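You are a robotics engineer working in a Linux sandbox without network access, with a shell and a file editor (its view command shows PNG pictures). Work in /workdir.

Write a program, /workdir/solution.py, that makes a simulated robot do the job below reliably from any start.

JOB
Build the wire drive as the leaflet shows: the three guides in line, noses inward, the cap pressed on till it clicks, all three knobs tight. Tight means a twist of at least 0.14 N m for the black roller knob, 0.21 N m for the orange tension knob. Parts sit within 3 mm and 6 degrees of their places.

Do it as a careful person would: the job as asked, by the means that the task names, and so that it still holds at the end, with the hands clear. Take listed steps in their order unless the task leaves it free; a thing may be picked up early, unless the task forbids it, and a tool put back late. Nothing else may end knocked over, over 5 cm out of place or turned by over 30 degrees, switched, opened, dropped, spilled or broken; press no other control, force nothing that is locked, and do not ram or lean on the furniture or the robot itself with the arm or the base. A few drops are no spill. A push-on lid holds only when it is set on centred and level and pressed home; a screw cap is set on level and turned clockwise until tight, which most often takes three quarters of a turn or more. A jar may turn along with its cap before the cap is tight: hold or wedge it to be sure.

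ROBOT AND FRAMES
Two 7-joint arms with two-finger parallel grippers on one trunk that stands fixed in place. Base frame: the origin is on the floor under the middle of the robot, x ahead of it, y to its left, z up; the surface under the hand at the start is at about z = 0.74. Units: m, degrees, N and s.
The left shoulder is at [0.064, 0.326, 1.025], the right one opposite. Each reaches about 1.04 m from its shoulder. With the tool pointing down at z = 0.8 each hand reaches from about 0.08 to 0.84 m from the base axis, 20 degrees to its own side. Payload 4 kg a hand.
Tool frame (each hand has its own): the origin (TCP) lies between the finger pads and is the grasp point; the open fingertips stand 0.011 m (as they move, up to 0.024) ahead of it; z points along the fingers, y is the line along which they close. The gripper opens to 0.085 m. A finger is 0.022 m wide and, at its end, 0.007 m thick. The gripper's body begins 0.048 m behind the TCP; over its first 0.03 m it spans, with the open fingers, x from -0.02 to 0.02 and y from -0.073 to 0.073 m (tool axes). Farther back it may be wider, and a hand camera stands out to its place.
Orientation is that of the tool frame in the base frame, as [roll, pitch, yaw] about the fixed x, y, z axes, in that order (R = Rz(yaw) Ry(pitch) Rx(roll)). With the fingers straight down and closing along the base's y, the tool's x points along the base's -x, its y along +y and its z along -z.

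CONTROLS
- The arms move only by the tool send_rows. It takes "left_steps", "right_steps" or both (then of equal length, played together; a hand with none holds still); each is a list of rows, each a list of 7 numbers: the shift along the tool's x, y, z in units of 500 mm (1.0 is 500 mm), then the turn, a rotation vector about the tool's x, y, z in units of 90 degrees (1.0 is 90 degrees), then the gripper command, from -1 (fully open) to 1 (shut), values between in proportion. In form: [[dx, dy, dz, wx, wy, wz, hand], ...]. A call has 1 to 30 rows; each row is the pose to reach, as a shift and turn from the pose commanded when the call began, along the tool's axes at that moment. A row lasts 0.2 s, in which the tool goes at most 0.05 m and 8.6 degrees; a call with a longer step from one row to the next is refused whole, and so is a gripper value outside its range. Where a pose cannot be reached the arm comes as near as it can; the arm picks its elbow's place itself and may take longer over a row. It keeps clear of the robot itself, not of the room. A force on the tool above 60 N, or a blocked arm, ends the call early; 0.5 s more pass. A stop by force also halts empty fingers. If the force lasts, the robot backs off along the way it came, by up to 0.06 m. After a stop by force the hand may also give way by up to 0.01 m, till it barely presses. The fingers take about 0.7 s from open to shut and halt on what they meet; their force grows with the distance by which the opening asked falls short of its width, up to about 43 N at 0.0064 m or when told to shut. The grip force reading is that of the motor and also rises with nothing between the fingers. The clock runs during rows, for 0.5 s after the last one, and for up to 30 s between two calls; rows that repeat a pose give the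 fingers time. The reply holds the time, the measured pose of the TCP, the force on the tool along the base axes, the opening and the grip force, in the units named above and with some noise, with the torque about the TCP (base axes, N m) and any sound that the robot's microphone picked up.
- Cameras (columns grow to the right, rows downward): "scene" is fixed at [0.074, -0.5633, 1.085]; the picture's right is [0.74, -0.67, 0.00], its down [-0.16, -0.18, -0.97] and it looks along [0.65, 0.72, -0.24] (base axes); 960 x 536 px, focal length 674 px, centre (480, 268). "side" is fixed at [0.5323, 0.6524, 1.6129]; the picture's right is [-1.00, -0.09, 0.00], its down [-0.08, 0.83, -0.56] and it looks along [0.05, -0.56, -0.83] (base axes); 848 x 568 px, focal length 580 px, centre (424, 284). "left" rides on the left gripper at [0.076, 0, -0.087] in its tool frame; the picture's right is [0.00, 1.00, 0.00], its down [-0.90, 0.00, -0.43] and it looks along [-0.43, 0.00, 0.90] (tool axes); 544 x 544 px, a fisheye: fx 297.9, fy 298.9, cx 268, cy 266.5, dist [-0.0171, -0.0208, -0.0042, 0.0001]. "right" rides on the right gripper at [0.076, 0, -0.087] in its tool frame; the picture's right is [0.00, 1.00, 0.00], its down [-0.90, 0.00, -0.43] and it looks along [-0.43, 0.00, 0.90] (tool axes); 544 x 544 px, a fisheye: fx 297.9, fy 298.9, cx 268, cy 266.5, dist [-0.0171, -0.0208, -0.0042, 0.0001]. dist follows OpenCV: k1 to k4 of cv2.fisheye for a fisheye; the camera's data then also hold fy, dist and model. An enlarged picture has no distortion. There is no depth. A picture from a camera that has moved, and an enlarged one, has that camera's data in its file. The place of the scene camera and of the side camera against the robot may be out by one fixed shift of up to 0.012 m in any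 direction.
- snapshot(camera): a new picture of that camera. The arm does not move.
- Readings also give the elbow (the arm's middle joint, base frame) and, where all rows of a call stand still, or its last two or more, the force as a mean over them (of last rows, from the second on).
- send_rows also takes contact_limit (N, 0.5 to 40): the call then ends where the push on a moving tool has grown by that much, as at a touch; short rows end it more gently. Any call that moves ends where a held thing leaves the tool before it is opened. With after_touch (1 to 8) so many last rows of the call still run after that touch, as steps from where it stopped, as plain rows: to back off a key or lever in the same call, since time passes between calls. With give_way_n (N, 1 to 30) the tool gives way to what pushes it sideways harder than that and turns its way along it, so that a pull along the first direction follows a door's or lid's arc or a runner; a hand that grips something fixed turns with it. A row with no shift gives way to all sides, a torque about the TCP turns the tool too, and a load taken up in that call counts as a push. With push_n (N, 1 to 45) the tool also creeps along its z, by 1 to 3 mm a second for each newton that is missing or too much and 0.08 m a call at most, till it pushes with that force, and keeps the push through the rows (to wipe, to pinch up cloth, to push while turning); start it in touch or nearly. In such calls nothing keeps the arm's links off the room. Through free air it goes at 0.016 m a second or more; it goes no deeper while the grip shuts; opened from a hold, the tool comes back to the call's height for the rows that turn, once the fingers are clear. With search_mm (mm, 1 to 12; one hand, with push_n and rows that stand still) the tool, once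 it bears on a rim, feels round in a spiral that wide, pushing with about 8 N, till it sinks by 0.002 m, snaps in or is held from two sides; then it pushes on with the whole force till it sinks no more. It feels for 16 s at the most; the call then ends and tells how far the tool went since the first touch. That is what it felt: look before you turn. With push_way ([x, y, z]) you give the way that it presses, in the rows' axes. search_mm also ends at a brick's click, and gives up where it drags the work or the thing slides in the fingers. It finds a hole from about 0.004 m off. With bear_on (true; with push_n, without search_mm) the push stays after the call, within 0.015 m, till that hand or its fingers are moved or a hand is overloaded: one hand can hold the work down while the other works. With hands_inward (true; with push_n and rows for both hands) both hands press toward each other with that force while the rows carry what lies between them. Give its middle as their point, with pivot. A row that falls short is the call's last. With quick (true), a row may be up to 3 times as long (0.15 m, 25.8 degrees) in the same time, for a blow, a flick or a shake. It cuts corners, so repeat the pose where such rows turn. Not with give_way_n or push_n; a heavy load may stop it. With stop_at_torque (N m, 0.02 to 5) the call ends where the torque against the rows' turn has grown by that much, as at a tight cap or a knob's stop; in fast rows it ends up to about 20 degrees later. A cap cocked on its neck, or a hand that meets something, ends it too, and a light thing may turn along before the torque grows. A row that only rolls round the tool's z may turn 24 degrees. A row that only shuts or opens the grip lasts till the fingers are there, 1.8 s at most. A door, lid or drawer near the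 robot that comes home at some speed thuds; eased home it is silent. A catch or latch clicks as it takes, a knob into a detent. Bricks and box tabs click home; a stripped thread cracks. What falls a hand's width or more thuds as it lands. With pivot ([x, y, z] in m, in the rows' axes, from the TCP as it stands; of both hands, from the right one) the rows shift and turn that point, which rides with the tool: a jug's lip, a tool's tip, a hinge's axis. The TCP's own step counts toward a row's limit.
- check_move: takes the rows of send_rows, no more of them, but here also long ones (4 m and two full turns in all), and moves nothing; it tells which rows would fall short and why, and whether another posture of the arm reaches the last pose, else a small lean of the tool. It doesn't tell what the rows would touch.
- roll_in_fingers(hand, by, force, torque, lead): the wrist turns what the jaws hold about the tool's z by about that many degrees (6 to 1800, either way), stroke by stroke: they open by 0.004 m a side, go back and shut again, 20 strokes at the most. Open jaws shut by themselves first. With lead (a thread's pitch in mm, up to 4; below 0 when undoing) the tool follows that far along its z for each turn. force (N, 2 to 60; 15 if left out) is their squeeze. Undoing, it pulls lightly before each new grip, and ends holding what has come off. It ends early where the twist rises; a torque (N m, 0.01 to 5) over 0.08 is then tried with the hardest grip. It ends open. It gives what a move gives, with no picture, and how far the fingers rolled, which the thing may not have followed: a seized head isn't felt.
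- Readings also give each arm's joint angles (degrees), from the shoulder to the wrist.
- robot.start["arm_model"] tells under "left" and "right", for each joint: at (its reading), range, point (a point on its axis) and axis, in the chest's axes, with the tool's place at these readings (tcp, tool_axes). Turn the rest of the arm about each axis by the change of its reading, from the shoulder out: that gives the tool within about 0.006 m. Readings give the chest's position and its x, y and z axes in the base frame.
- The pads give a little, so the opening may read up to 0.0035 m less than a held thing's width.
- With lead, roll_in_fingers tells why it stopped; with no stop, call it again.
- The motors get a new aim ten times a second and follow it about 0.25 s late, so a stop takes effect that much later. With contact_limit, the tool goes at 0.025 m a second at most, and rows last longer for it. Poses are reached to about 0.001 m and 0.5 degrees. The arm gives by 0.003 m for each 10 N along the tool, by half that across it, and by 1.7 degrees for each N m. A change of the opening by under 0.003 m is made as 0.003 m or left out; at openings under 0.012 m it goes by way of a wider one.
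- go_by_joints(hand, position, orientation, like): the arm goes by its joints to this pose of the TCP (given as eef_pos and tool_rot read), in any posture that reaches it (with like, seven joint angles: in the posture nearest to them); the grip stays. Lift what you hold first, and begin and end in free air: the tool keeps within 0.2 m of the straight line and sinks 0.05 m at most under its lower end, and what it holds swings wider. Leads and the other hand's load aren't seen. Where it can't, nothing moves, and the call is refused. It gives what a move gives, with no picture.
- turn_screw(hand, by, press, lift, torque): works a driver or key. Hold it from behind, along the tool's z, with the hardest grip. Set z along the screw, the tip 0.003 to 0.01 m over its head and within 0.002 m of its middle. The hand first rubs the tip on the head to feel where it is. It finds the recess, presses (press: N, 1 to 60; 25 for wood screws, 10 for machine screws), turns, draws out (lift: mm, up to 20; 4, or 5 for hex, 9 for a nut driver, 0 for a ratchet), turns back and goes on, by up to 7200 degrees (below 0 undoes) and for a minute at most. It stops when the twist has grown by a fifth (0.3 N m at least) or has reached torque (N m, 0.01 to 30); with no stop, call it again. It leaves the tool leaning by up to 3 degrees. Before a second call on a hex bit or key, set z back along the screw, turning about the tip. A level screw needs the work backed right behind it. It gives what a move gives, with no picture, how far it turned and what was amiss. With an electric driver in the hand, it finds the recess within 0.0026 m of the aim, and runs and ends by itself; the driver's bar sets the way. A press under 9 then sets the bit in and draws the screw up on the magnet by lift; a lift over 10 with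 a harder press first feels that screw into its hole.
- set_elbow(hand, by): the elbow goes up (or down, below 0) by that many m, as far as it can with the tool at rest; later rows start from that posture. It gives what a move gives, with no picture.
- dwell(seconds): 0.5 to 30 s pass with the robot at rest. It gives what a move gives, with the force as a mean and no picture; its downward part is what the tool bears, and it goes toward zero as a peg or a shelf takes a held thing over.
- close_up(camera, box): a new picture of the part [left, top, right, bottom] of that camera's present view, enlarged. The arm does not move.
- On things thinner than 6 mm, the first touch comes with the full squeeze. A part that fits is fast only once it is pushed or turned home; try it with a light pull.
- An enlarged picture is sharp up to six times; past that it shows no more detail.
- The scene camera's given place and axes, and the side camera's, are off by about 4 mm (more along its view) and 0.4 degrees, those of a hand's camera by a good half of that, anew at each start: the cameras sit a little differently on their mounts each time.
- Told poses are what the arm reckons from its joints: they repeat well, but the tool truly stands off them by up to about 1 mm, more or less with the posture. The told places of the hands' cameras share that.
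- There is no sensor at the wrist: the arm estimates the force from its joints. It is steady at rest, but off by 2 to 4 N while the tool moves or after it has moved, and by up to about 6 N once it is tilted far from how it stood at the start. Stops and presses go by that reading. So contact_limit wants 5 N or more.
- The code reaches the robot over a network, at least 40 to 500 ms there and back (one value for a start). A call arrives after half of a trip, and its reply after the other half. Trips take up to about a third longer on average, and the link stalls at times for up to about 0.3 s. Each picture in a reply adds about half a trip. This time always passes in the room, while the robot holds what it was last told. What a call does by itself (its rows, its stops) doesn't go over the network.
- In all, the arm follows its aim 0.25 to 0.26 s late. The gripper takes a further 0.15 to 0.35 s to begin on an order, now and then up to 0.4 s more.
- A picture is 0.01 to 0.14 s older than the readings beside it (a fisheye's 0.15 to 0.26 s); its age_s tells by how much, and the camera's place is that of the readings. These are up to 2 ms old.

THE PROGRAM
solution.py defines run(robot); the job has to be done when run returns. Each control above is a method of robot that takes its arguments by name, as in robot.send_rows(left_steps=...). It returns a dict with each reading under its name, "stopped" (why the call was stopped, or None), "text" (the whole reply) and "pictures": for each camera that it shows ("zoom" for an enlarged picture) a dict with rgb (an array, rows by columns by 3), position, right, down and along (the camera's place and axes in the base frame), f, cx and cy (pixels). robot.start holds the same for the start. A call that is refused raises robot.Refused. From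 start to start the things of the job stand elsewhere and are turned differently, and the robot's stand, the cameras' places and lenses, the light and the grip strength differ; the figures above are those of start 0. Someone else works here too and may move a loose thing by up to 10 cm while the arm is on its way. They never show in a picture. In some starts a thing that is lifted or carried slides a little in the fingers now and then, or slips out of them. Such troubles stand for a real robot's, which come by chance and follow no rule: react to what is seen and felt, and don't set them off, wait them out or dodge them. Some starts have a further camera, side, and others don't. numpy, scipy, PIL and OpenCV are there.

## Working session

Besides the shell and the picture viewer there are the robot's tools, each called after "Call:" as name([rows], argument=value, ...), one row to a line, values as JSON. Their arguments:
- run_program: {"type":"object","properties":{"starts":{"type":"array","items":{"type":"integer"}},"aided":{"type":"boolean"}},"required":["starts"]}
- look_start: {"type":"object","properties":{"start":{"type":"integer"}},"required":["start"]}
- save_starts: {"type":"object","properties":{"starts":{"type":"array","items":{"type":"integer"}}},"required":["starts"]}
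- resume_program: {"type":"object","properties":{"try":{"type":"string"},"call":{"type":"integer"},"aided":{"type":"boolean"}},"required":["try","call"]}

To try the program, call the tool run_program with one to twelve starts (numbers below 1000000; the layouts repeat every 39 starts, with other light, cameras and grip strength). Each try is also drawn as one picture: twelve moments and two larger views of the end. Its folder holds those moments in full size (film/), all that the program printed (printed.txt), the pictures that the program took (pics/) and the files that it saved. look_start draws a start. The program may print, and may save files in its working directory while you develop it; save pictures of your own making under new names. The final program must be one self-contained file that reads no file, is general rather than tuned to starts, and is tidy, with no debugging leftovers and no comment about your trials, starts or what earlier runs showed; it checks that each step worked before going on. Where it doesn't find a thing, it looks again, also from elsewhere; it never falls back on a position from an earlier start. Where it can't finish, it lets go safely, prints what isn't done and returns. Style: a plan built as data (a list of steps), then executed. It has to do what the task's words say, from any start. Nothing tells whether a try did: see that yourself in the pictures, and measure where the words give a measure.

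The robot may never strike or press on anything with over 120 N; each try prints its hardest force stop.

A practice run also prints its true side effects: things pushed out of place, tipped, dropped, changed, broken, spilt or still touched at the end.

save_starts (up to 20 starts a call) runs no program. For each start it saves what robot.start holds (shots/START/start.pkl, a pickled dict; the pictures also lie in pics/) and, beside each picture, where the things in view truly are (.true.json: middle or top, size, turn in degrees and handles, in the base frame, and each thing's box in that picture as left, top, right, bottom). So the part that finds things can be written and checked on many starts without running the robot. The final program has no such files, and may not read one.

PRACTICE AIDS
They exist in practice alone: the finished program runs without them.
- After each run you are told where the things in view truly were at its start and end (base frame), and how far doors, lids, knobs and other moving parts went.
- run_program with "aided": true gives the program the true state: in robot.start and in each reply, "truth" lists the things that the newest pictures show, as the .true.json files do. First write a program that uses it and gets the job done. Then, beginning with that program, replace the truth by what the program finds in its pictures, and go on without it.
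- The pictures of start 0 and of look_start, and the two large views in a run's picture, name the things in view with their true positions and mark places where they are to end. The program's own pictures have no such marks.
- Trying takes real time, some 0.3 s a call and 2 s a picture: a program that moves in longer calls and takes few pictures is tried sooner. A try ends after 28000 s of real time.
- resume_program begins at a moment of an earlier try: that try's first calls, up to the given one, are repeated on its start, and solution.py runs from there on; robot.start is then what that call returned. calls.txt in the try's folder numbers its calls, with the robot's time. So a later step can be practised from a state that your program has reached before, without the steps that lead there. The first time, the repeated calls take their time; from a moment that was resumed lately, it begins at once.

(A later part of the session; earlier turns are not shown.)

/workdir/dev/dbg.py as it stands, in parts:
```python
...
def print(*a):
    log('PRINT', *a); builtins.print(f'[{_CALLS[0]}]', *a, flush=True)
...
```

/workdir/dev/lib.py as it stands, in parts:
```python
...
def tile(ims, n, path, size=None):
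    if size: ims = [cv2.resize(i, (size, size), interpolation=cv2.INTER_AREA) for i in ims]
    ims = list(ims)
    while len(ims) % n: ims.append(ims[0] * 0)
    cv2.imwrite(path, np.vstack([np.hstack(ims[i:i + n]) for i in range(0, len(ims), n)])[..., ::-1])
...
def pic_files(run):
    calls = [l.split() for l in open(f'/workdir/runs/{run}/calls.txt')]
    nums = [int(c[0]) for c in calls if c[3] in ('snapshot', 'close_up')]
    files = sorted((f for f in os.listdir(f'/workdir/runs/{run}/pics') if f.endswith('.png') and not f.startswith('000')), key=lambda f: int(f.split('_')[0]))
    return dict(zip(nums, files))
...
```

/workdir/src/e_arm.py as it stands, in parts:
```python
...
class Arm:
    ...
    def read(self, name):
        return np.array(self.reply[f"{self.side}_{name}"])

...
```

```bash
cd /workdir && awk '/TAKE orange/,0' runs/031_start286/log.txt | grep -vE 'identify|SCAN' | cut -c1-300 | head -90
```

```text
[737 1442s] TAKE orange tension knob [516.1  -79.15] 0.08 right 0 Grip(heading=18, width=28.5, low=18, high=34, x=0.0, y=0.0, axial=False) rolls -111.47 104.56
[740 1446s]   take orange tension knob 0.88 106 [ 2.18 -2.1   0.    0.    0.   -0.11] depth -3.07 v0740_take
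[742 1450s]   move {'contact_limit': 8} [ 0.12 -0.35 -1.06 -0.07 -0.21 -0.23] [-0.6  0.2  2.2] 
[749 1457s]   grasped 29.1 28.5
[750 1457s]   take orange tension knob 0.84 112 [-0.26  1.34 -0.   -0.   -0.    0.35] depth 0.29 v0750_take
[750 1457s]   gripped 29.1 31.7 [ 0.28 -1.24  0.24 -0.03 -0.31 -0.35] ('true', array([-0.68,  0.35, 24.8 ]), 0)
[757 1470s]   base sight_base 0.77 [ 0.46 -1.38  0.    0.    0.   -0.04] v0757_base
[758 1470s]   hold-fit [-0.01 -0.01 -0.12  0.03 -0.15  0.06] depth 0.33 0.91 29.1 v0758_hold ('true', array([-1.41, -0.3 , 25.1 ]), 1)
[758 1470s]   hold-fit [-0.01 -0.01 -0.12  0.03 -0.15  0.06] depth 0.33 0.91 29.1 v0758_hold ('true', array([-1.41, -0.3 , 25.1 ]), 1)
[765 1478s]   move {'contact_limit': 10} [-0.38 -0.05  5.25  0.13 -0.06  0.26] [-6.8  2.4  8.7] 
[766 1495s]   call send_rows heard None None {} [ 625.9 -158.2  897.8] [  2.8  48.1 -31.4  67.5  26.4  69.7  87.6] : [310.0, -100.0]
the right tool went since the first touch: [-0.0013, 0.0008, -0.0003]
chest position: [-0.0002, 0.0003, 1.0248]
chest axes: [[1.0, 0.0, 0.0002], [0.0, 1.0, 0.0], [-0.0002, 0.0, 1.0]]
[767 1496s]   move {'contact_limit': 10} [ 0.1   0.2   5.05 -0.2  -0.24 -0.1 ] [-2.5 -2.4 15.6] 
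[768 1496s]   hold-fit [ 0.05 -0.22  0.64  0.71  1.94 -0.48] depth -1.06 0.81 29.1 v0768_hold ('true', array([-1.29, -0.7 , 24.66]), 0)
[768 1496s]   hold-fit [ 0.05 -0.22  0.62  0.7   1.94 -0.48] depth -1.04 0.81 29.1 v0768_hold ('true', array([-1.29, -0.7 , 24.66]), 0)
[768 1496s] PRINT seat the orange tension knob: it does not go on
[768 1496s] FREE HAND [ 626.  -158.   897.6] 29.1 orange tension knob
[769 1498s] SET DOWN [521.13  10.59 781.8 ]
[773 1508s]   move {'contact_limit': 8} [ 0.27  0.01  2.1  -0.02  0.25 -0.15] [-2.1 -1.4  7.1] 
[775 1512s] HUNT orange tension knob [array([520.09,   9.99, 740.11])]
[789 1535s]   fallen? orange tension knob [521.08  10.34 757.  ] 0.75 lean 0.57 [520.64  10.64 757.09] f0789_521_10 10 s
[789 1535s] EXAMINED orange tension knob 1 0.75 lean 0.57 [520.64  10.64 757.09] TRUE [(789, [521, 11, 757], 0)]
[789 1535s] HUNTED orange tension knob 0.0 [520.64  10.64 757.  ] TRUE [(789, [521, 11, 757], 0)]
[789 1535s] TAKE orange tension knob [520.64  10.64] 0.07 right 0 Grip(heading=18, width=28.5, low=18, high=34, x=0.0, y=0.0, axial=False) rolls -111.45 104.66
[792 1549s]   take orange tension knob 0.89 106 [ 0.35 -0.24  0.    0.    0.    0.11] depth -3.2 v0792_take
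[794 1553s]   move {'contact_limit': 8} [ 0.21 -0.6  -0.06  0.21  0.37  0.15] [-0.5  0.5  3.2] 
[798 1558s]   grasped 28.3 28.5
[799 1558s]   take orange tension knob 0.81 112 [-0.21  0.65 -0.   -0.    0.   -0.44] depth 0.6 v0799_take
[799 1558s]   gripped 28.3 31.6 [ 0.14 -0.62  0.14 -0.03 -0.15  0.44] ('true', array([-0.89, -0.05, 24.7 ]), 0)
[804 1568s]   base sight_base 0.78 [-0.36 -0.65  0.    0.   -0.   -0.23] v0804_base
[805 1568s]   hold-fit [-0.01  0.02 -0.14 -0.01 -0.17 -0.  ] depth 0.55 0.89 28.3 v0805_hold ('true', array([-0.36, -0.17, 25.1 ]), 0)
[805 1568s]   hold-fit [-0.01 -0.03 -0.14  0.08 -0.17  0.03] depth 0.55 0.89 28.3 v0805_hold ('true', array([-0.36, -0.17, 25.1 ]), 0)
[814 1578s]   move {'contact_limit': 10} [-0.81  0.86  5.65  0.    0.05 -0.21] [-9.7  6.8  6. ] 
[815 1585s]   call send_rows heard None stopped in row 3 (right hand): it sank and bears again, or is held from two sides; the commanded pose is now the measured one {} [ 626.1 -158.9  897.7] [  4.2  47.9 -28.7  66.8  24.6  70.1  87.3] 3, 1.0248]
chest axes: [[1.0, 0.0, 0.0], [0.0, 1.0, 0.0], [0.0, 0.0, 1.0]]
stopped in row 3 (right hand): it sank and bears again, or is held from two sides; the commanded pose is now the measured one
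[816 1586s]   move {'contact_limit': 10} [ 0.    0.    5.15  0.05 -0.09  0.  ] [-1.6 -0.9  8.1] 
[817 1586s]   hold-fit [ 0.05 -0.13  0.77  0.42  2.    1.08] depth -0.86 0.83 28.3 v0817_hold ('true', array([-0.44, -0.01, 24.64]), 0)
[817 1586s]   hold-fit [ 0.06 -0.13  0.76  0.42  2.    1.08] depth -0.84 0.83 28.3 v0817_hold ('true', array([-0.44, -0.01, 24.64]), 0)
[817 1586s] PRINT seat the orange tension knob: it does not go on
[817 1586s] FREE HAND [ 626.1 -158.9  897.6] 28.3 orange tension knob
[818 1588s] SET DOWN [520.56  30.29 781.7 ]
[819 1590s]   call send_rows heard None stopped in row 1 (right hand): the arm was blocked; the commanded pose is now the measured one {} [ 617.8 -162.3  902.7] [  4.2  48.4 -28.9  64.8  23.4  74.1  88.5] [-5.2  0.2 -3.1]
[819 1590s] PRINT seat the orange tension knob: the right hand was stopped in row 1 (right hand): the arm was blocked; the commanded pose is now the measured one
[819 1590s] FREE HAND [ 617.8 -162.3  902.7] 28.3 orange tension knob
[820 1591s] SET DOWN [520.47 110.43 781.7 ]
[821 1593s]   call send_rows heard None stopped in row 1 (right hand): the arm was blocked; the commanded pose is now the measured one {} [ 615.6 -164.6  907.9] [  4.4  49.4 -28.8  61.5  22.6  78.2  89.6] [-4.   0.  -4.9]
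[821 1593s] PRINT seat the orange tension knob: the right hand was stopped in row 1 (right hand): the arm was blocked; the commanded pose is now the measured one
[821 1593s] FREE HAND [ 615.6 -164.6  907.9] 28.3 orange tension knob
[822 1594s] SET DOWN [580.56  70.29 781.7 ]
[824 1599s] PRINT seat the orange tension knob: the right hand does not get to its pose
[824 1599s] FREE HAND [582.2  71.8 946.2] 28.3 orange tension knob
[824 1599s] SET DOWN [510.56 -39.71 781.7 ]
[826 1602s]   call go_by_joints heard None None {} [582.3  72.3 999.7] [37.3 55.8 -0.4 25.3  0.1 98.7 -4.3] [-0.1  1.2  0.9]
[829 1609s]   move {'contact_limit': 8} [ 0.04 -0.19  6.9  -0.23 -0.07  0.16] [-0.7  0.3  1.5] stopped in row 12 (right hand): the force on the tool change
[831 1613s] HUNT orange tension knob [array([510.09, -40.37, 744.9 ])]
[850 1645s]   fallen? orange tension knob [513.81 -39.73 757.  ] 0.76 lean 1.83 [512.74 -39.01 757.27] f0850_513_-39 9 s
[850 1645s] EXAMINED orange tension knob 1 0.76 lean 1.83 [512.74 -39.01 757.27] TRUE [(850, [513, -39, 757], 0)]
[850 1645s] HUNTED orange tension knob 0.0 [512.74 -39.01 757.  ] TRUE [(850, [513, -39, 757], 0)]
[850 1645s] TAKE orange tension knob [512.74 -39.01] 0.1 right 0 Grip(heading=18, width=28.5, low=18, high=34, x=0.0, y=0.0, axial=False) rolls 105.9 104.46
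[853 1657s]   take orange tension knob 0.94 107 [ 0.53 -0.1   0.   -0.   -0.   -0.1 ] depth -0.37 v0853_take
[855 1661s]   move {'contact_limit': 8} [-0.07 -0.19 -0.16 -0.13 -0.15  0.07] [-0.6  0.7  1.3] 
[860 1666s]   grasped 29.1 28.5
[861 1666s]   take orange tension knob 0.91 112 [-0.47  0.22 -0.   -0.   -0.    0.66] depth 0.1 v0861_take
[861 1666s]   gripped 29.1 31.7 [-0.07  0.67  0.24 -0.34  0.3  -0.66] ('true', array([ 0.9 , -0.12, 24.8 ]), 0)
[865 1672s]   base sight_base 0.06 [ 0.35  2.48 -0.    0.   -0.    0.07] v0865_base
[865 1672s] PRINT seat the orange tension knob: the base is not where it was
[865 1672s] FREE HAND [ 627.8 -160.2  917.4] 29.1 orange tension knob
[870 1679s]   base <genexpr> 0.42 [-0.02  0.03 -0.8  -0.36 -0.07 -0.23] v0870_base
[870 1679s]   base <genexpr> 0.05 [ 7.19 -5.41  4.96 -0.06 -0.21 -3.13] v0870_base
[870 1679s] SET DOWN [519.45  69.61 781.8 ]
[873 1688s]   move {'contact_limit': 8} [-0.35 -0.11  2.1   0.03  0.23  0.06] [-1.7  0.2  5.2] 
[875 1692s] HUNT orange tension knob [array([519.48,  69.92, 740.1 ])]
[900 1733s]   fallen? orange tension knob [519.66  69.4  757.  ] 0.72 lean 0.96 [519.26  69.74 757.14] f0900_519_69 9 s
[900 1733s] EXAMINED orange tension knob 1 0.72 lean 0.96 [519.26  69.74 757.14] TRUE [(900, [520, 70, 757], 0)]
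[900 1733s] HUNTED orange tension knob 0.0 [519.26  69.74 757.  ] TRUE [(900, [520, 70, 757], 0)]
[900 1733s] TAKE orange tension knob [519.26  69.74] 0.08 left 0 Grip(heading=18, width=28.5, low=18, high=34, x=0.0, y=0.0, axial=False) rolls 113.27 103.93
[903 1746s]   take orange tension knob 0.91 106 [ 0.43  1.23 -0.    0.    0.    0.11] depth 1.57 v0903_take
[905 1749s]   move {'contact_limit': 8} [ 1.51  0.13 -0.16 -0.22 -0.18 -0.04] [-2.3  0.   2.1] 
[910 1755s]   grasped 28.9 28.5
[911 1755s]   take orange tension knob 0.84 112 [-0.    0.53 -0.   -0.   -0.   -0.42] depth 2.44 v0911_take
[911 1755s]   gripped 28.9 31.7 [-0.25  0.41  0.44  0.09 -0.04  0.42] ('true', array([-0.55,  0.11, 25.  ]), 0)
[915 1760s]   base sight_base 0.82 [-0.74  1.44 -0.    0.    0.   -0.38] v0915_base
[916 1760s]   hold-fit [-0.04 -0.01  0.12 -0.    0.    0.02] depth 2.5 0.83 28.9 v0916_hold ('true', array([-0.63,  0.61, 25.  ]), 0)
[916 1760s]   hold-fit [-0.05 -0.    0.13 -0.    0.01  0.02] depth 2.51 0.83 28.9 v0916_hold ('true', array([-0.63,  0.61, 25.  ]), 0)
[923 1768s]   move {'contact_limit': 10} [ 0.21 -0.34  4.3   0.08 -0.23 -0.05] [ 1.8 -0.7  4.4] 
[924 1775s]   call send_rows heard None stopped in row 3 (left hand): it sank and bears again, or is held from two sides; the commanded pose is now the measured one {} [ 574.2 -111.5  898.1] [ 45.7  59.2  18.   37.5 -15.4  84.  -98.1] t axes: [[1.0, 0.0, 0.0], [0.0, 1.0, 0.0], [0.0, 0.0, 1.0]]
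stops so far: 2
```

```bash
cd /workdir && python3 - <<'E'
exec(open('/workdir/dev/lib.py').read())
pf=pic_files('031_start287')
ks=sorted(pf)
print([(k,pf[k]) for k in ks if 45<k<53])
fs=[f'/workdir/runs/031_start287/pics/{pf[51]}']+[f'/workdir/runs/031_start287/{n}.jpg' for n in ('v0524_take','v0529_take','v0535_hold','v0542_hold','v0545_check_seat')]
ims=[cv2.imread(f)[...,::-1] for f in fs]
ims[0]=(255*(ims[0]/255.)**0.7).astype(np.uint8)
tile(ims,3,'/workdir/pics/t.png',500)
E
```

```text
[(50, '066_right.png'), (51, '067_zoom.png'), (52, '068_zoom.png')]
```

View /workdir/pics/t.png

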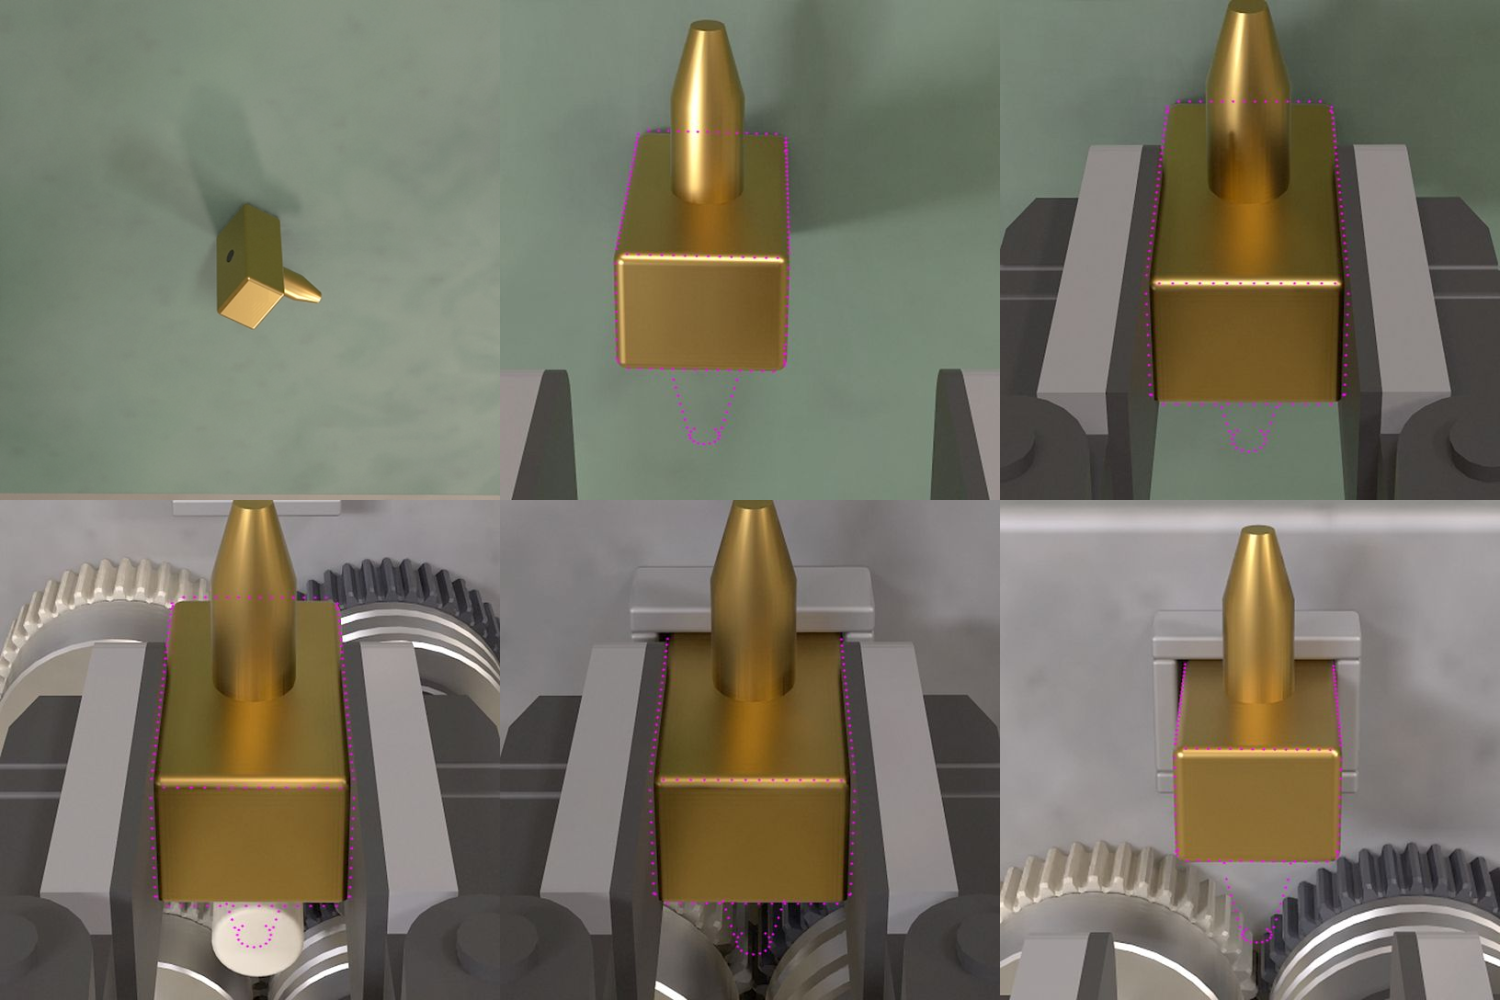

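```bash
cd /workdir && wc -l src/*.py && cat src/d_view.py
```

```text
   91 src/a_head.py
  144 src/b_shape.py
  183 src/c_parts.py
  205 src/d_view.py
  120 src/d_wstray.py
  249 src/e_arm.py
  102 src/f_bench.py
   64 src/g_plan.py
  696 src/h_job.py
 1854 total
# ---------------------------------------------------------------- pictures


def to_pixels(picture, d):
    """Where points, given in the camera's frame, lie in a fisheye or an enlarged picture."""
    if picture.get("model") != "fisheye":
        return d[..., :2] / np.maximum(d[..., 2:], 1) * picture["f"] + (picture["cx"], picture["cy"])
    angle = np.arctan2(norm(d[..., :2]), d[..., 2])
    bent = angle * (1 + sum(k * angle ** (2 * i + 2) for i, k in enumerate(picture["dist"])))
    return unit(d[..., :2]) * bent[..., None] * (picture["f"], picture["fy"]) + (picture["cx"], picture["cy"])


def doubled(normals):
    return np.c_[normals[:, 0] ** 2 - normals[:, 1] ** 2, 2 * normals[:, 0] * normals[:, 1]]


class View:
    """A hand camera's picture with the poses of the camera (x right, y down, z along the view) and the hand."""

    def __init__(self, picture, tool, mount, opening):
        self.picture, self.tool, self.camera = picture, tool, tool @ mount
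        self.hand = hand_shape(opening), tool
        self.size = np.array(picture["rgb"].shape[1::-1])
        self.fields = {}

    @cached_property
    def log(self):
        return cv2.GaussianBlur(np.log(self.picture["rgb"].astype(np.float32) + 8), (0, 0), 1.0)

    @cached_property
    def warmth(self):
        return self.log[..., 0] - self.log[..., 2]

    @property
    def eye(self):
        return self.camera[:3, 3]

    def project(self, points, camera=None):
        return to_pixels(self.picture, apply(inv(self.camera if camera is None else camera), points))

    def scale(self, point):
        """Pixels to the mm at that point."""
        return self.picture["f"] / max(apply(inv(self.camera), point)[2], 1)

    def sample(self, image, pixels):
        """The image's values at a two-dimensional array of pixels."""
        return cv2.remap(image, np.asarray(pixels, np.float32), None, cv2.INTER_LINEAR)

    def field(self, blur):
        """Edge directions as (cos, sin) of twice their angle, with a length of up to 1 for a clear edge."""
        blur = max(1.0, round(blur * 2) / 2)
        if blur not in self.fields:
            soft = cv2.GaussianBlur(self.log, (0, 0), 0.5 * blur)
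            gx, gy = (cv2.Sobel(soft, cv2.CV_32F, *d) / 8 for d in ((1, 0), (0, 1)))
            xx, yy, xy = (cv2.GaussianBlur((a * b).sum(2), (0, 0), 0.6 * blur)
                          for a, b in ((gx, gx), (gy, gy), (gx, gy)))
            floor = 4 * np.median(xx + yy) + (0.06 / (1.5 + blur)) ** 2
            self.fields[blur] = np.dstack([xx - yy, 2 * xy]) / (xx + yy + floor)[..., None]
        return self.fields[blur]

    def sees(self, points, bodies):
        """Which points lie in the picture, and behind neither the hand nor the bodies."""
        pixels = self.project(points)
        seen = ((pixels > 4) & (pixels < self.size - 5)).all(-1)
        for shape, T in [*bodies, self.hand]:
            seen[seen] = ~shape.hides(apply(inv(T), points[seen]), apply(inv(T), self.eye))
        return seen

    def edges(self, shape, T, others, cut=True):
        """The model's edge points that this picture should show, their pixels, and their normals there."""
        eye = apply(inv(T), self.eye)
        edges = shape.edges(eye)
        edges = edges[~shape.hides(edges[:, :3], eye)]
        edges = edges[self.sees(apply(T, edges[:, :3]), others)] if cut else edges
        pixels = self.project(apply(T, edges[:, :3]))
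        along = unit(self.project(apply(T, edges[:, :3] + 0.1 * edges[:, 3:])) - pixels)
        return edges[:, :3], pixels, along[:, ::-1] * (1, -1)

    def agreement(self, shape, T, others, blur=0.25):
        """How well the picture shows the model's edges, the inner ones too (up to 1), and how many there are."""
        _, pixels, normals = self.edges(shape, T, others)
        if len(pixels) < 24:
            return 0.0, 0
        values = (self.sample(self.field(blur * self.scale(T[:3, 3])), pixels[None])[0] * doubled(normals)).sum(1)
        inner = values[np.argsort(norm(pixels - pixels.mean(0)))[:len(values) // 6]]
        return min(values.mean(), inner.mean() + 0.3), len(values)

    def snap(self, pixels, normals, reach):
        """How far along its normal the picture's edge lies from each pixel, and a weight for it."""
        steps = np.arange(-np.ceil(2 * reach) - 2, np.ceil(2 * reach) + 3) / 2
        line = pixels[:, None] + steps[:, None] * normals[:, None]
        aside = (normals[:, ::-1] * (1.3, -1.3))[:, None]
        profile = sum(self.sample(self.log, line + k * aside) for k in (-1, 0, 1)) / 3
        slope = norm(profile[:, 2:] - profile[:, :-2])
        before, here, after = slope[:, :-2], slope[:, 1:-1], slope[:, 2:]
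        steps = steps[2:-2]
        merit = ((here > before) & (here >= after)) * np.sqrt(here) * np.exp(-0.5 * (steps / (0.6 * reach)) ** 2)
        best = np.arange(len(pixels)), merit.argmax(1)
        fine = (before - after)[best] / np.minimum((before + after - 2 * here)[best], -1e-9) / 4
        weight = np.clip((here[best] - 0.012) / 0.05, 0, 1) * (merit[best] > 0)
        return steps[best[1]] + np.clip(fine, -0.25, 0.25), weight


def match(view, shape, poses, others, spread, step, axes=((1, 0, 0), (0, 1, 0))):
    """Tries the poses, each shifted over a grid along two axes; gives the one that suits the edges best."""
    line = np.arange(-np.ceil(spread / step), np.ceil(spread / step) + 1) * step
    grid = np.array(list(product(line, line))) @ np.array(axes, float)
    best = -1.0, poses[0]
    for T in poses:
        points, pixels, normals = view.edges(shape, T, others)
        if len(points) < 12:
            continue
        every = slice(None, None, 1 + len(points) // 400)
        pixels, normals, middle = pixels[every], normals[every], apply(T, points.mean(0))
        field = view.field(0.7 * step * view.scale(middle))
        moved = np.float32(pixels) + np.float32(view.project(middle + grid) - view.project(middle))[:, None]
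        scores = view.sample(field, moved).reshape(len(grid), -1) @ np.float32(doubled(normals)).ravel() / len(pixels)
        if scores.max() > best[0]:
            best = scores.max(), shift(*grid[scores.argmax()]) @ T
    return best[1]


def adjust(sights, model, start, sigma, reaches):
    """Least squares on edges. A sight is (view, shape, others); model(x, i) gives the poses of camera and
    thing in sight i. The parameters x are held to their start by sigma."""
    x, sigma = np.array(start, float), np.array(sigma, float)
    for reach in reaches:
        rows, errors, weights = [], [], []
        for i, (view, shape, others) in enumerate(sights):
            view.camera, T = model(x, i)
            points, pixels, normals = view.edges(shape, T, others)
            if len(points) == 0:
                continue
            scale = view.scale(apply(T, points.mean(0)))
            offsets, weight = view.snap(pixels, normals, max(1.5, reach * scale))
            trials = [model(x + 0.01 * e, i) for e in np.eye(len(x))]
            rows.append(np.array([((view.project(apply(U, points), C) - pixels) * normals).sum(1)
                                  for C, U in trials]).T / (0.01 * scale))
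            errors.append(offsets / scale)
            weights.append(weight)
        if not rows:
            break
        J, e, w, dx = np.vstack(rows), np.concatenate(errors), np.concatenate(weights), np.zeros(len(x))
        for _ in range(6):
            W = w / (1 + ((e - J @ dx) / (0.4 * reach)) ** 2) / 0.5 ** 2
            stiffness = J.T @ (J * W[:, None]) + np.diag(sigma ** -2)
            dx = np.linalg.solve(stiffness, J.T @ (W * e) + (start - x) / sigma ** 2)
        x = x + dx
    return x


Fit = namedtuple("Fit", "pose score count")

FLAT = (3, 3, 0.01, 0.01, 0.01, 3)  # how free a thing is that rests on a level surface


def refine(view, shape, T, sigma, others, reaches=(1.2, 0.8, 0.5, 0.4), depth=3.0):
    """The pose near T that fits the picture best. Sigma tells how free each of its six parameters is, and
    depth how far the camera's place may be out along the line of sight."""
    view, camera = copy(view), view.camera
    sight = unit(apply(T, shape.middle) - view.eye)

    def model(x, _):
        return shift(*-x[6] * sight) @ camera, nudged(T, x[:6])

    view.camera, T = model(adjust([(view, shape, others)], model, np.zeros(7), (*sigma, depth), reaches), 0)
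    return Fit(T, *view.agreement(shape, T, others))


def locate(view, kind, guess, others, spread, swing):
    """Finds a resting part within the spread and the swing of a guess."""
    step = 0.6 if kind.folds > 20 else 1.2
    swing = min(swing, 180 / kind.folds) if kind.folds else 0
    n = int(np.radians(swing) * kind.radius / step)
    middle = apply(guess, kind.shape.middle)
    poses = [about(middle, k * swing / (n + 0.5)) @ guess for k in range(-n, n + 1)]
    fit = refine(view, kind.shape, match(view, kind.shape, poses, others, spread, step), FLAT, others)
    return with_nozzles(view, fit.pose, others) if kind is CENTRE_GUIDE else fit


def brassiness(view, T, points):
    """How much warmer than the white centre guide in that pose the picture is at points in its frame."""
    white = np.median(view.sample(view.warmth, view.project(around(T, 3, 24, 28))[None]))
    return np.clip(view.sample(view.warmth, view.project(apply(T, points))[None])[0] - white, 0, 0.6)


def with_nozzles(view, T, others):
    """The centre guide's fit, turned so that its nozzles lie where the picture shows brass."""
    poses = [T @ turn(z=a) for a in range(-90, 90, 2)]
    evidence = [(brassiness(view, U, NOZZLE_TOPS) - 0.2)
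                @ view.sees(apply(U, NOZZLE_TOPS), [(CENTRE_GUIDE.shape, U), *others]) for U in poses]
    evidence = sum(np.roll(evidence, k) for k in range(-2, 3)) / 5
    fit = refine(view, CENTRE_GUIDE.shape, poses[evidence.argmax()], FLAT, others)
    return fit if evidence.max() > 1.5 else Fit(T, 0.0, 0)


def locate_base(view, guess, others, spread, swing):
    if not swing:
        T = match(view, BASE, [guess], others, spread, 0.5)
        return refine(view, BASE, T, (2, 2, 0.01, 0.01, 0.01, 0.3), others, (1.8, 1.2, 0.7, 0.5), 1.0)
    poses = [shift(z=z) @ guess @ turn(z=a) for a in range(-swing, swing + 1) for z in (-4, 0, 4)]
    T = match(view, BASE, poses, others, spread, 1.0)
    return refine(view, BASE, T, (3, 3, 3, 0.4, 0.4, 3), others, (1.8, 1.2, 0.7, 0.5), 0.01)
```

```bash
cd /workdir && cat src/h_job.py | sed -n 1,420p
```

```text
# ---------------------------------------------------------------- the job

HOVER = 60.0  # a carried part's foot over the plate
DETOUR = 6.0  # what it costs to put a part down and take it anew
ATTEMPTS = 12
SURVEY = [(570, 190), (800, 200), (800, 470), (550, 470), (570, -50), (760, -50), (790, -320), (550, -320)]
FAR_SIDE = [(930, 450), (930, 150), (930, -200)]


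@dataclass(eq=False)
class Part:
    """A loose part."""
    kind: Kind
    pose: np.ndarray


Load = namedtuple("Load", "arm kind hold held")  # held: the tool's pose in the part's frame, as seen


class Job:
    def __init__(self, robot):
        self.sounds = []
        self.arms = [Arm(robot, side, self.sounds) for side in ("left", "right")]
        self.active, self.load = self.arms[0], None
        self.base, self.bench, self.parts, self.seated = None, Bench(), [], []
        self.doubts = []  # points near which a missing part may be
        self.failures = []  # the routes that did not get the present part

    # ---- what is known

    def fitted(self, but=None):
        return [(place.kind.shape, self.base @ place.seat) for place in self.seated if place is not but]

    def bodies(self, but=None):
        built = [] if self.base is None else [(BASE, self.base), *self.fitted(but)]
        return built + [(part.kind.shape, part.pose) for part in self.parts if part is not but]

    def loose(self, kind):
        return [part for part in self.parts if part.kind is kind]

    def missing(self):
        needed = [place.kind for place in PLACES if place not in self.seated]
        return [kind for kind in KINDS if len(self.loose(kind)) < needed.count(kind)]

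    def complete(self):
        return self.base is not None and not self.missing()

    def clear_height(self):
        """The height of the TCP at which an empty hand passes over all."""
        top = max([38.5] + [place.seat[2, 3] + place.kind.height for place in self.seated])
        return TABLE + PLATE + top + (65 if self.missing() else 40)

    def park(self, arm):
        arm.travel(arm.upright([330, 1.45 * arm.shoulder[1], HIGH], np.clip(arm.roll, -90, 90)), HIGH)

    def arm_for(self, spot):
        return min(self.arms, key=lambda arm: norm(arm.shoulder[:2] - spot[:2]) - 60 * (arm is self.active))

    def use(self, arm):
        if arm is not self.active:
            self.park(self.active)
        self.active = arm

    # ---- finding things

    def scan(self, spot, roll=0):
        """Looks down on the table from over the spot, notes what has come or gone, and gives the new blobs."""
        arm = self.arm_for(spot)
        self.use(arm)
        if self.load is None:
            arm.fingers(OPEN, wait=False)
        tool = arm.upright([*spot, HIGH], roll) @ shift(x=-arm.mount[0, 3])
        arm.travel(arm.peering(tool), self.clear_height())
        overview = Overview(arm.snapshot())
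        if self.base is None:
            for fit in (locate_base(overview.view, guess, [], 8, 6) for guess in overview.base_guesses()):
                if fit.score > 0.35:
                    self.base = level(fit.pose, TABLE + PLATE)
        if self.load is not None:
            return []
        self.bench.note(overview, self.base)
        self.parts = [part for part in self.parts if not overview.empty_at(part.pose[:3, 3], part.kind.radius + 4)]
        new = []
        for blob in overview.blobs(self.bodies()):
            if distances(blob.point[None], self.bodies())[0] > 3 and all(norm(blob.point - b.point) > 12 for b in new):
                new.append(blob)
                self.identify(arm, blob)
        return new

    def identify(self, arm, blob):
        """Takes an enlarged picture of a blob and notes the part that explains it best, if any does."""
        view = arm.look(around(shift(*blob.point), 45 if blob.area > 1500 else 30, -10, 20))
        found = []
        for kind in KINDS:
            mismatch = norm(blob.colour - kind.colour)
            if mismatch < 1.0 and blob.area > 0.6 * kind.radius ** 2:
                rise = (view.eye[2] - TABLE - 0.55 * kind.height) / (view.eye[2] - blob.point[2])
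                x, y, _ = view.eye + rise * (blob.point - view.eye) - kind.shape.middle
                pose, score, count = locate(view, kind, shift(x, y, TABLE), self.bodies(), 13, 180)
                score -= 0.25 * max(0, mismatch - 0.25)
                if score > (0.42 if kind.folds > 20 else 0.58):
                    found.append((count * (score - 0.3), Part(kind, pose)))
        if found:
            part = max(found, key=lambda f: f[0])[1]
            if part.kind in self.missing() and all(norm(gap(part.pose, p.pose)[:2]) > 14 for p in self.parts):
                self.parts.append(part)

    def lookouts(self, near):
        """Spots to look from, with the wrist's roll: all over the table, round the base, and all over again."""
        def nearest(spots):
            return spots if near is None else sorted(spots, key=lambda spot: norm(near[:2] - spot))

        yield from ((spot, 0) for spot in nearest(SURVEY + FAR_SIDE))
        if self.base is not None:
            ring = apply(self.base, [(150, 0, 0), (0, 130, 0), (-150, 0, 0), (0, -130, 0)])[:, :2]
            yield from ((spot, roll) for roll in (0, 110) for spot in nearest(list(ring)))
        for roll in (100, -100):
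            yield from ((spot, roll) for spot in nearest(list(product((420, 660), (400, 160, -80, -320)))))

    def search(self, found, near=None):
        for spot, roll in self.lookouts(near):
            if found():
                break
            self.scan(spot, roll)
        return found()

    def circle(self, arm, areas, stations=((-110, 0), (0, 0), (110, 0))):
        """Pictures of each area (a set of points) from several sides; a station is the wrist's roll and a height."""
        self.use(arm)
        arm.fingers(OPEN, wait=False)
        way = 1 if arm.roll < 0 else -1
        for roll, rise in stations:
            tool = arm.upright([*np.vstack(areas).mean(0)[:2], self.clear_height() + rise], way * roll) @ shift(x=-15)
            arm.travel(arm.peering(tool), self.clear_height())
            yield [arm.look(points) for points in areas]

    def calibrate(self, arm):
        """Finds how the camera sits on the hand, from views of the base."""
        sights, start = [], self.base
        for view, in self.circle(arm, [around(start, 75, 0, 20)], ((-110, 5), (0, 60), (0, 0), (110, 5))):
            pose, score, _ = locate_base(view, start, [], 12, 3)
            if score < 0.35:
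                self.base = None
                raise Trouble("the base is not where it was")
            sights.append((view, inv(view.camera) @ pose))
        sigma = np.array([2.5, 2.5, 2.5, 0.3, 0.3, 0.3, 5, 5, 0.5, 0.01, 0.01, 3])

        def model(x, i):
            return sights[i][0].tool @ nudged(arm.told_mount, x[:6]), nudged(start, x[6:])

        def misfit(x):
            poses = [model(x, i) for i in range(len(sights))]
            errors = [gap(inv(camera) @ base, seen) for (camera, base), (_, seen) in zip(poses, sights)]
            return np.r_[np.ravel(np.array(errors) / (0.3, 0.3, 0.5, 1, 1, 0.3)), x / sigma]

        x = least_squares(misfit, np.zeros(12)).x
        x = adjust([(view, BASE, []) for view, _ in sights], model, x, sigma, (1.5, 1, 0.7, 0.5))
        arm.mount, self.base = nudged(arm.told_mount, x[:6]), nudged(start, x[6:])

    def survey(self):
        """Finds the base and the parts, and calibrates the hand cameras."""
        self.park(self.arms[1])
        self.active = self.arms[0]
        for spot in SURVEY:
            self.scan(spot)
        self.search(self.complete)
        if self.base is None:
            raise Trouble("the base is not to be seen")
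        for arm in sorted(self.arms, key=lambda arm: arm is not self.active):
            self.calibrate(arm)

    def sight_base(self, arm):
        """Takes the base's pose anew from where the hand is, which cancels the arm's own errors there."""
        others = self.fitted()
        if self.load is not None:
            others.append((self.load.kind.shape, arm.tool @ inv(self.load.held)))
        pose, score, _ = locate_base(arm.look(around(self.base, 80, 0, 20)), self.base, others, 3, 0)
        if score < 0.35:
            self.base = None
            raise Trouble("the base is not where it was")
        self.base = pose

    # ---- choosing arms and holds

    @contextmanager
    def trying(self, route):
        """Notes the route as one that has failed if there is trouble."""
        try:
            yield
        except Trouble:
            self.failures.append(route)
            raise

    def mistrust(self, arm, hold):
        return sum((failed.arm is arm) + (failed.hold.grip == hold.grip) * (1 + 2 * (failed.hold.tilt == hold.tilt))
                   for failed in self.failures)

    def route(self, kind, part, targets, turning=False):
        """The best arm and hold to take the part, if one is given, and to put it in one of the target poses."""
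        best, obstacles = Route(np.inf), [*self.bodies(but=part), (UNDER_PLATE, self.base)]
        moves = [shift(z=min(60, TABLE + PLATE + HOVER - targets[0][2, 3]))]
        moves += [about(targets[0][:3, 3], angle) for angle in (-50, 50) if turning]
        for hold, arm in product(holds(kind), self.arms):
            cost = (abs(hold.tilt) / 4 + 2 * DETOUR * (turning and hold.tilt != 0)
                    + 0.7 * kind.grips.index(hold.grip) + 0.5 * (arm is not self.active) + self.mistrust(arm, hold))
            take = Stance(0, arm.tool)
            if cost < best.cost and isinstance(part, Part):
                take = best_stance(arm, [part.pose @ S @ hold.tool for S in kind.likenesses], hold.grip.width + 14,
                                   [shift(z=45)], obstacles, self.bench, 12, arm.roll)
            if cost + take.cost < best.cost:
                put = best_stance(arm, [T @ hold.tool for T in targets], hold.grip.width + 4, moves, obstacles,
                                  self.bench, 4, 90 if turning else arm.wrist_roll(take.tool))
                if cost + take.cost + put.cost < best.cost:
                    best = Route(cost + take.cost + put.cost, arm, hold, take.tool, put.tool)
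        return best

    def approaches(self, spot):
        """The level directions from which a hand can lean far over to take what lies on the spot."""
        ways = [spot @ turn(z=a) for a in range(0, 360, 15)]
        leaning = [shift(z=5) @ turn(y=60) @ DOWN @ turn(z=flip) @ shift(x=9, z=-25) for flip in (0, 180)]
        costs = [min(best_stance(arm, T @ leaning, 22, [shift(z=50)], self.bodies(), self.bench, 4).cost
                     for arm in self.arms) for T in ways]
        costs = np.minimum(costs, 20)
        costs += (np.roll(costs, 1) + np.roll(costs, -1)) / 2
        return np.array([T[:3, 0] for T, cost in zip(ways, costs) if cost <= np.percentile(costs, 25)])

    def landing(self, arm, kind, hold, spot, approaches, limit=np.inf):
        """The best stance in which to put a held part down on the spot: standing if that can be, else with its
        top toward one of the approaches, so that it can be stood up next."""
        best = Stance(limit, None)
        for cost, rest in rests(kind, hold.grip):
            drop = max(0.0, 2.5 - apply(rest @ hold.tool, hand_points(hold.grip.width))[:, 2].min())
            cost += drop
            if cost < best.cost and drop < 7:
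                poses = [spot @ turn(z=a) @ shift(z=drop) @ rest for a in range(0, 360, 15)]
                poses = [T for T in poses if abs(T[2, 2]) > 0.5 or max(approaches @ T[:3, 2]) > 0.99]
                stance = best_stance(arm, [T @ hold.tool for T in poses], hold.grip.width + 5, [shift(z=45)],
                                     self.bodies(), self.bench, 10)
                if cost + stance.cost < best.cost:
                    best = Stance(cost + stance.cost, stance.tool)
        return best

    def rescue_route(self, kind, pose, play, skew):
        """The best arm and hold to take a part in any pose, and to put it down nearer to standing. The fingers
        come wider than it by the play, and may be askew to it, so that it turns as they shut."""
        best, spot, obstacles = Route(np.inf), self.free_spot(45), self.bodies()
        approaches, poses = self.approaches(spot), [kind.squared(pose) @ S for S in kind.likenesses]
        for (cost, hold), arm in product(wide_holds(kind), self.arms):
            cost += self.mistrust(arm, hold)
            if cost + 20 * hold.grip.axial < best.cost:
                tools = [nudged(T @ hold.tool, [0, 0, 0, 0, 0, a]) for T in poses for a in {-skew, skew}]
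                take = best_stance(arm, tools, hold.grip.width + play, [shift(z=50)], obstacles, self.bench, play / 2)
                if cost + take.cost < best.cost:
                    put = self.landing(arm, kind, hold, spot, approaches, best.cost - cost - take.cost)
                    if put.tool is not None:
                        best = Route(cost + take.cost + put.cost, arm, hold, take.tool, put.tool)
        return best

    def seats(self, place):
        return [self.base @ place.seat @ S for S in place.kind.likenesses]

    def free_spot(self, radius):
        """A bare place on the table with room around it, in reach of both arms if there is one."""
        cells = GRID[::5, ::5][self.bench.vacant[::5, ::5]]
        points = np.c_[cells, np.full(len(cells), TABLE + 5)]
        room = np.min([distances(points, self.bodies()), distances(points, [(UNDER_PLATE, self.base)]) - 25,
                       self.bench.distance(points) + 10], axis=0) - radius
        reach = np.max([norm(cells - arm.shoulder[:2]) for arm in self.arms], axis=0)
        merit = np.minimum(room, 20) * 4 + np.minimum(room, 50) - np.maximum(reach - 660, 0) / 2 - reach / 50
        return shift(*cells[merit.argmax()], TABLE)

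    # ---- handling

    def grasp(self, arm, hold, tool, tolerance):
        """Feels its way to that pose and shuts the fingers; checks the width of what they hold."""
        if arm.move(tool @ shift(z=-1), 5, contact_limit=8):
            raise Trouble("the hand met something on its way down")
        arm.settle(tool)
        arm.fingers(0)
        if abs(arm.opening - hold.grip.width) > tolerance:
            raise Trouble("the fingers did not close on it as they should")

    def take(self, part, route):
        """Takes a close look at the part, grips it and checks the grip."""
        arm, kind, width = route.arm, part.kind, route.hold.grip.width
        self.use(arm)
        arm.fingers(width + 14, wait=False)
        with self.trying(route):
            arm.travel(shift(z=42) @ route.take, self.clear_height())
        self.parts.remove(part)
        self.doubts = [part.pose[:3, 3]]
        view = arm.look(around(part.pose, kind.radius + 10, 0, kind.height))
        pose, score, _ = locate(view, kind, part.pose, self.bodies(), 8, 9)
        if score < 0.3 or abs(gap(part.pose, pose)[5]) > 15:
            raise Trouble("it is not where it was")
        tool = pose @ inv(part.pose) @ route.take
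        with self.trying(route):
            arm.glide(arm.line(shift(z=42) @ tool))
            self.grasp(arm, route.hold, tool, 2.5)
        view = arm.look(around(pose, kind.radius + 5, 0, kind.height))
        guess = level(view.tool @ inv(route.hold.tool), pose[2, 3])
        pose, score, _ = locate(view, kind, guess, self.bodies(), 3, 2 if kind.folds == 1 else 9)
        if score < 0.35 or norm(gap(guess, pose)[:2]) > 3:
            pose = guess
        self.load = Load(arm, kind, route.hold, inv(pose) @ view.tool)

    def check_hold(self):
        """Looks how the part sits in the fingers; allows for it having slid along them."""
        arm, kind, hold, held = self.load
        if arm.opening < hold.grip.width - 3:
            raise Trouble("it has left the fingers")
        view = arm.look(around(arm.tool @ inv(held), kind.radius + 5, 0, kind.height))
        was, others = view.tool @ inv(held), self.bodies()
        turns = np.linspace(-0.4, 0.4, 5) * 360 / kind.folds if kind.folds > 2 else [0]
        slid = match(view, kind.shape, [was @ turn(z=a) for a in turns], others, 7, 0.5,
                     ((0, 0, 1), view.tool[:3, 1] / 4))
        kept, slid = (refine(view, kind.shape, T, (0.3, 0.3, 3, 1.5, 1.5, 3), others) for T in (was, slid))
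        now, score, _ = slid if slid.score > kept.score + 0.1 else kept
        slide = gap(was, now)
        if score < 0.3 or lean(now) > 4 or abs(slide[2]) > (1.5 if hold.tilt else 6.5):
            raise Trouble("it has slid in the fingers")
        if abs(slide[2]) > 1:
            self.load = self.load._replace(held=shift(z=-slide[2]) @ held)

    def carry(self, tool):
        """Lifts the held part over all, and brings it to that pose of the tool."""
        arm, kind, _, held = self.load
        below = max(T[2, 3] - apply(T @ inv(held), kind.shape.points)[:, 2].min() for T in (arm.tool, tool))
        arm.travel(tool, TABLE + PLATE + HOVER + below)

    def let_go(self):
        arm, width = self.load.arm, self.load.hold.grip.width
        self.load = None
        arm.fingers(width + 5)

    def set_down(self, tool):
        """Puts the held part on the table, and gives its pose there."""
        arm, _, _, held = self.load
        self.bench.claim(tool)
        self.carry(shift(z=45) @ tool)
        arm.move(shift(z=-2) @ tool, 4, contact_limit=8)
        if arm.tool[2, 3] > tool[2, 3] + 12:
            raise Trouble("the free spot is taken")
        pose = arm.tool @ inv(held)
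        self.doubts = [pose[:3, 3]]
        self.let_go()
        arm.glide(arm.line(arm.drawn_in(arm.tool @ shift(z=-45), 3), 10))
        return pose

    def put_away(self):
        """Puts what the hand holds on a free spot."""
        arm, kind, hold, held = self.load
        self.use(arm)
        spot = self.free_spot(45)
        stance = self.landing(arm, kind, hold._replace(tool=held), spot, self.approaches(spot))
        if stance.tool is None:
            self.bench.claim(spot)
            raise Trouble("there is no room to put it down")
        self.set_down(stance.tool)

    def relay(self, part, angle):
        """Moves a part to a free spot, with that heading if it can; tells whether a hand could do so."""
        spot = self.free_spot(part.kind.radius) @ turn(z=angle)
        for angles, limit in (([0], DETOUR), (range(0, 360, 15), np.inf)):
            route = self.route(part.kind, part, [spot @ turn(z=a) for a in angles])
            if route.cost < limit:
                self.take(part, route)
                self.parts.append(Part(part.kind, level(self.set_down(route.put), TABLE)))
                return True
        return False

    def make_room(self, blocked):
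        """Moves a neighbour away from a part that no hand can get at; tells whether it could."""
        near = sorted(self.parts, key=lambda part: norm(gap(part.pose, blocked.pose)[:2]))
        self.parts.append(blocked)
        try:
            return any(self.relay(part, 0) for part in near if norm(gap(part.pose, blocked.pose)[:2]) < 90)
        finally:
            self.parts.remove(blocked)

    def insert(self, place, put):
        """Brings the held part over its seat and lowers it there; a knob is started on its thread."""
        arm, _, hold, _ = self.load
        seat = inv(self.base) @ put @ inv(hold.tool)
        self.carry(shift(z=HOVER - seat[2, 3]) @ put)
        self.sight_base(arm)
        self.check_hold()
        tool = self.base @ seat @ self.load.held
        arm.glide(arm.line(shift(z=place.entry + 8) @ tool))
        arm.settle(shift(z=place.entry + 2) @ tool)
        self.sounds.clear()
        bottom = tool[2, 3] + place.rest
        arm.move(shift(z=place.rest - 2) @ tool, 2, contact_limit=10)
        if arm.tool[2, 3] > bottom + 2:
            arm.follow([arm.tool] * 3, push_n=10, search_mm=4, push_way=arm.down)
            arm.move(shift(z=bottom - 2 - arm.tool[2, 3]) @ arm.tool, 2, contact_limit=10)
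        self.check_hold()
        if (arm.tool @ inv(self.load.held))[2, 3] > (self.base @ seat)[2, 3] + place.rest + 2.5:
            raise Trouble("it does not go on")
        if place.tight:
            self.swing(arm, place, arm.tool, self.leeway(arm, place, arm.tool)[0], True)
        self.let_go()
        arm.rise(HOVER - seat[2, 3] - place.rest)
        if place.tight:
            self.sight_base(arm)

    def check_seat(self, arm, place):
        """Notes the part as seated if a picture shows it so."""
        kind, seat = place.kind, self.base @ place.seat @ shift(z=place.rest)
        view = arm.look(around(seat, kind.radius + 10, 0, kind.height))
        pose, score, _ = locate(view, kind, seat, self.bodies(), 3, 180 if kind.folds > 2 else 8)
        error = gap(seat, pose)
        if score < 0.35 or norm(error[:2]) > 2.8:
            self.doubts.insert(0, seat[:3, 3])
            raise Trouble("it is not on its seat")
        if kind.folds in (1, 2) and abs(error[5]) > 4:
            self.parts.append(Part(kind, pose))
            raise Trouble("it is not in line")
        self.seated.append(place)
        self.doubts, self.failures = [], []
```

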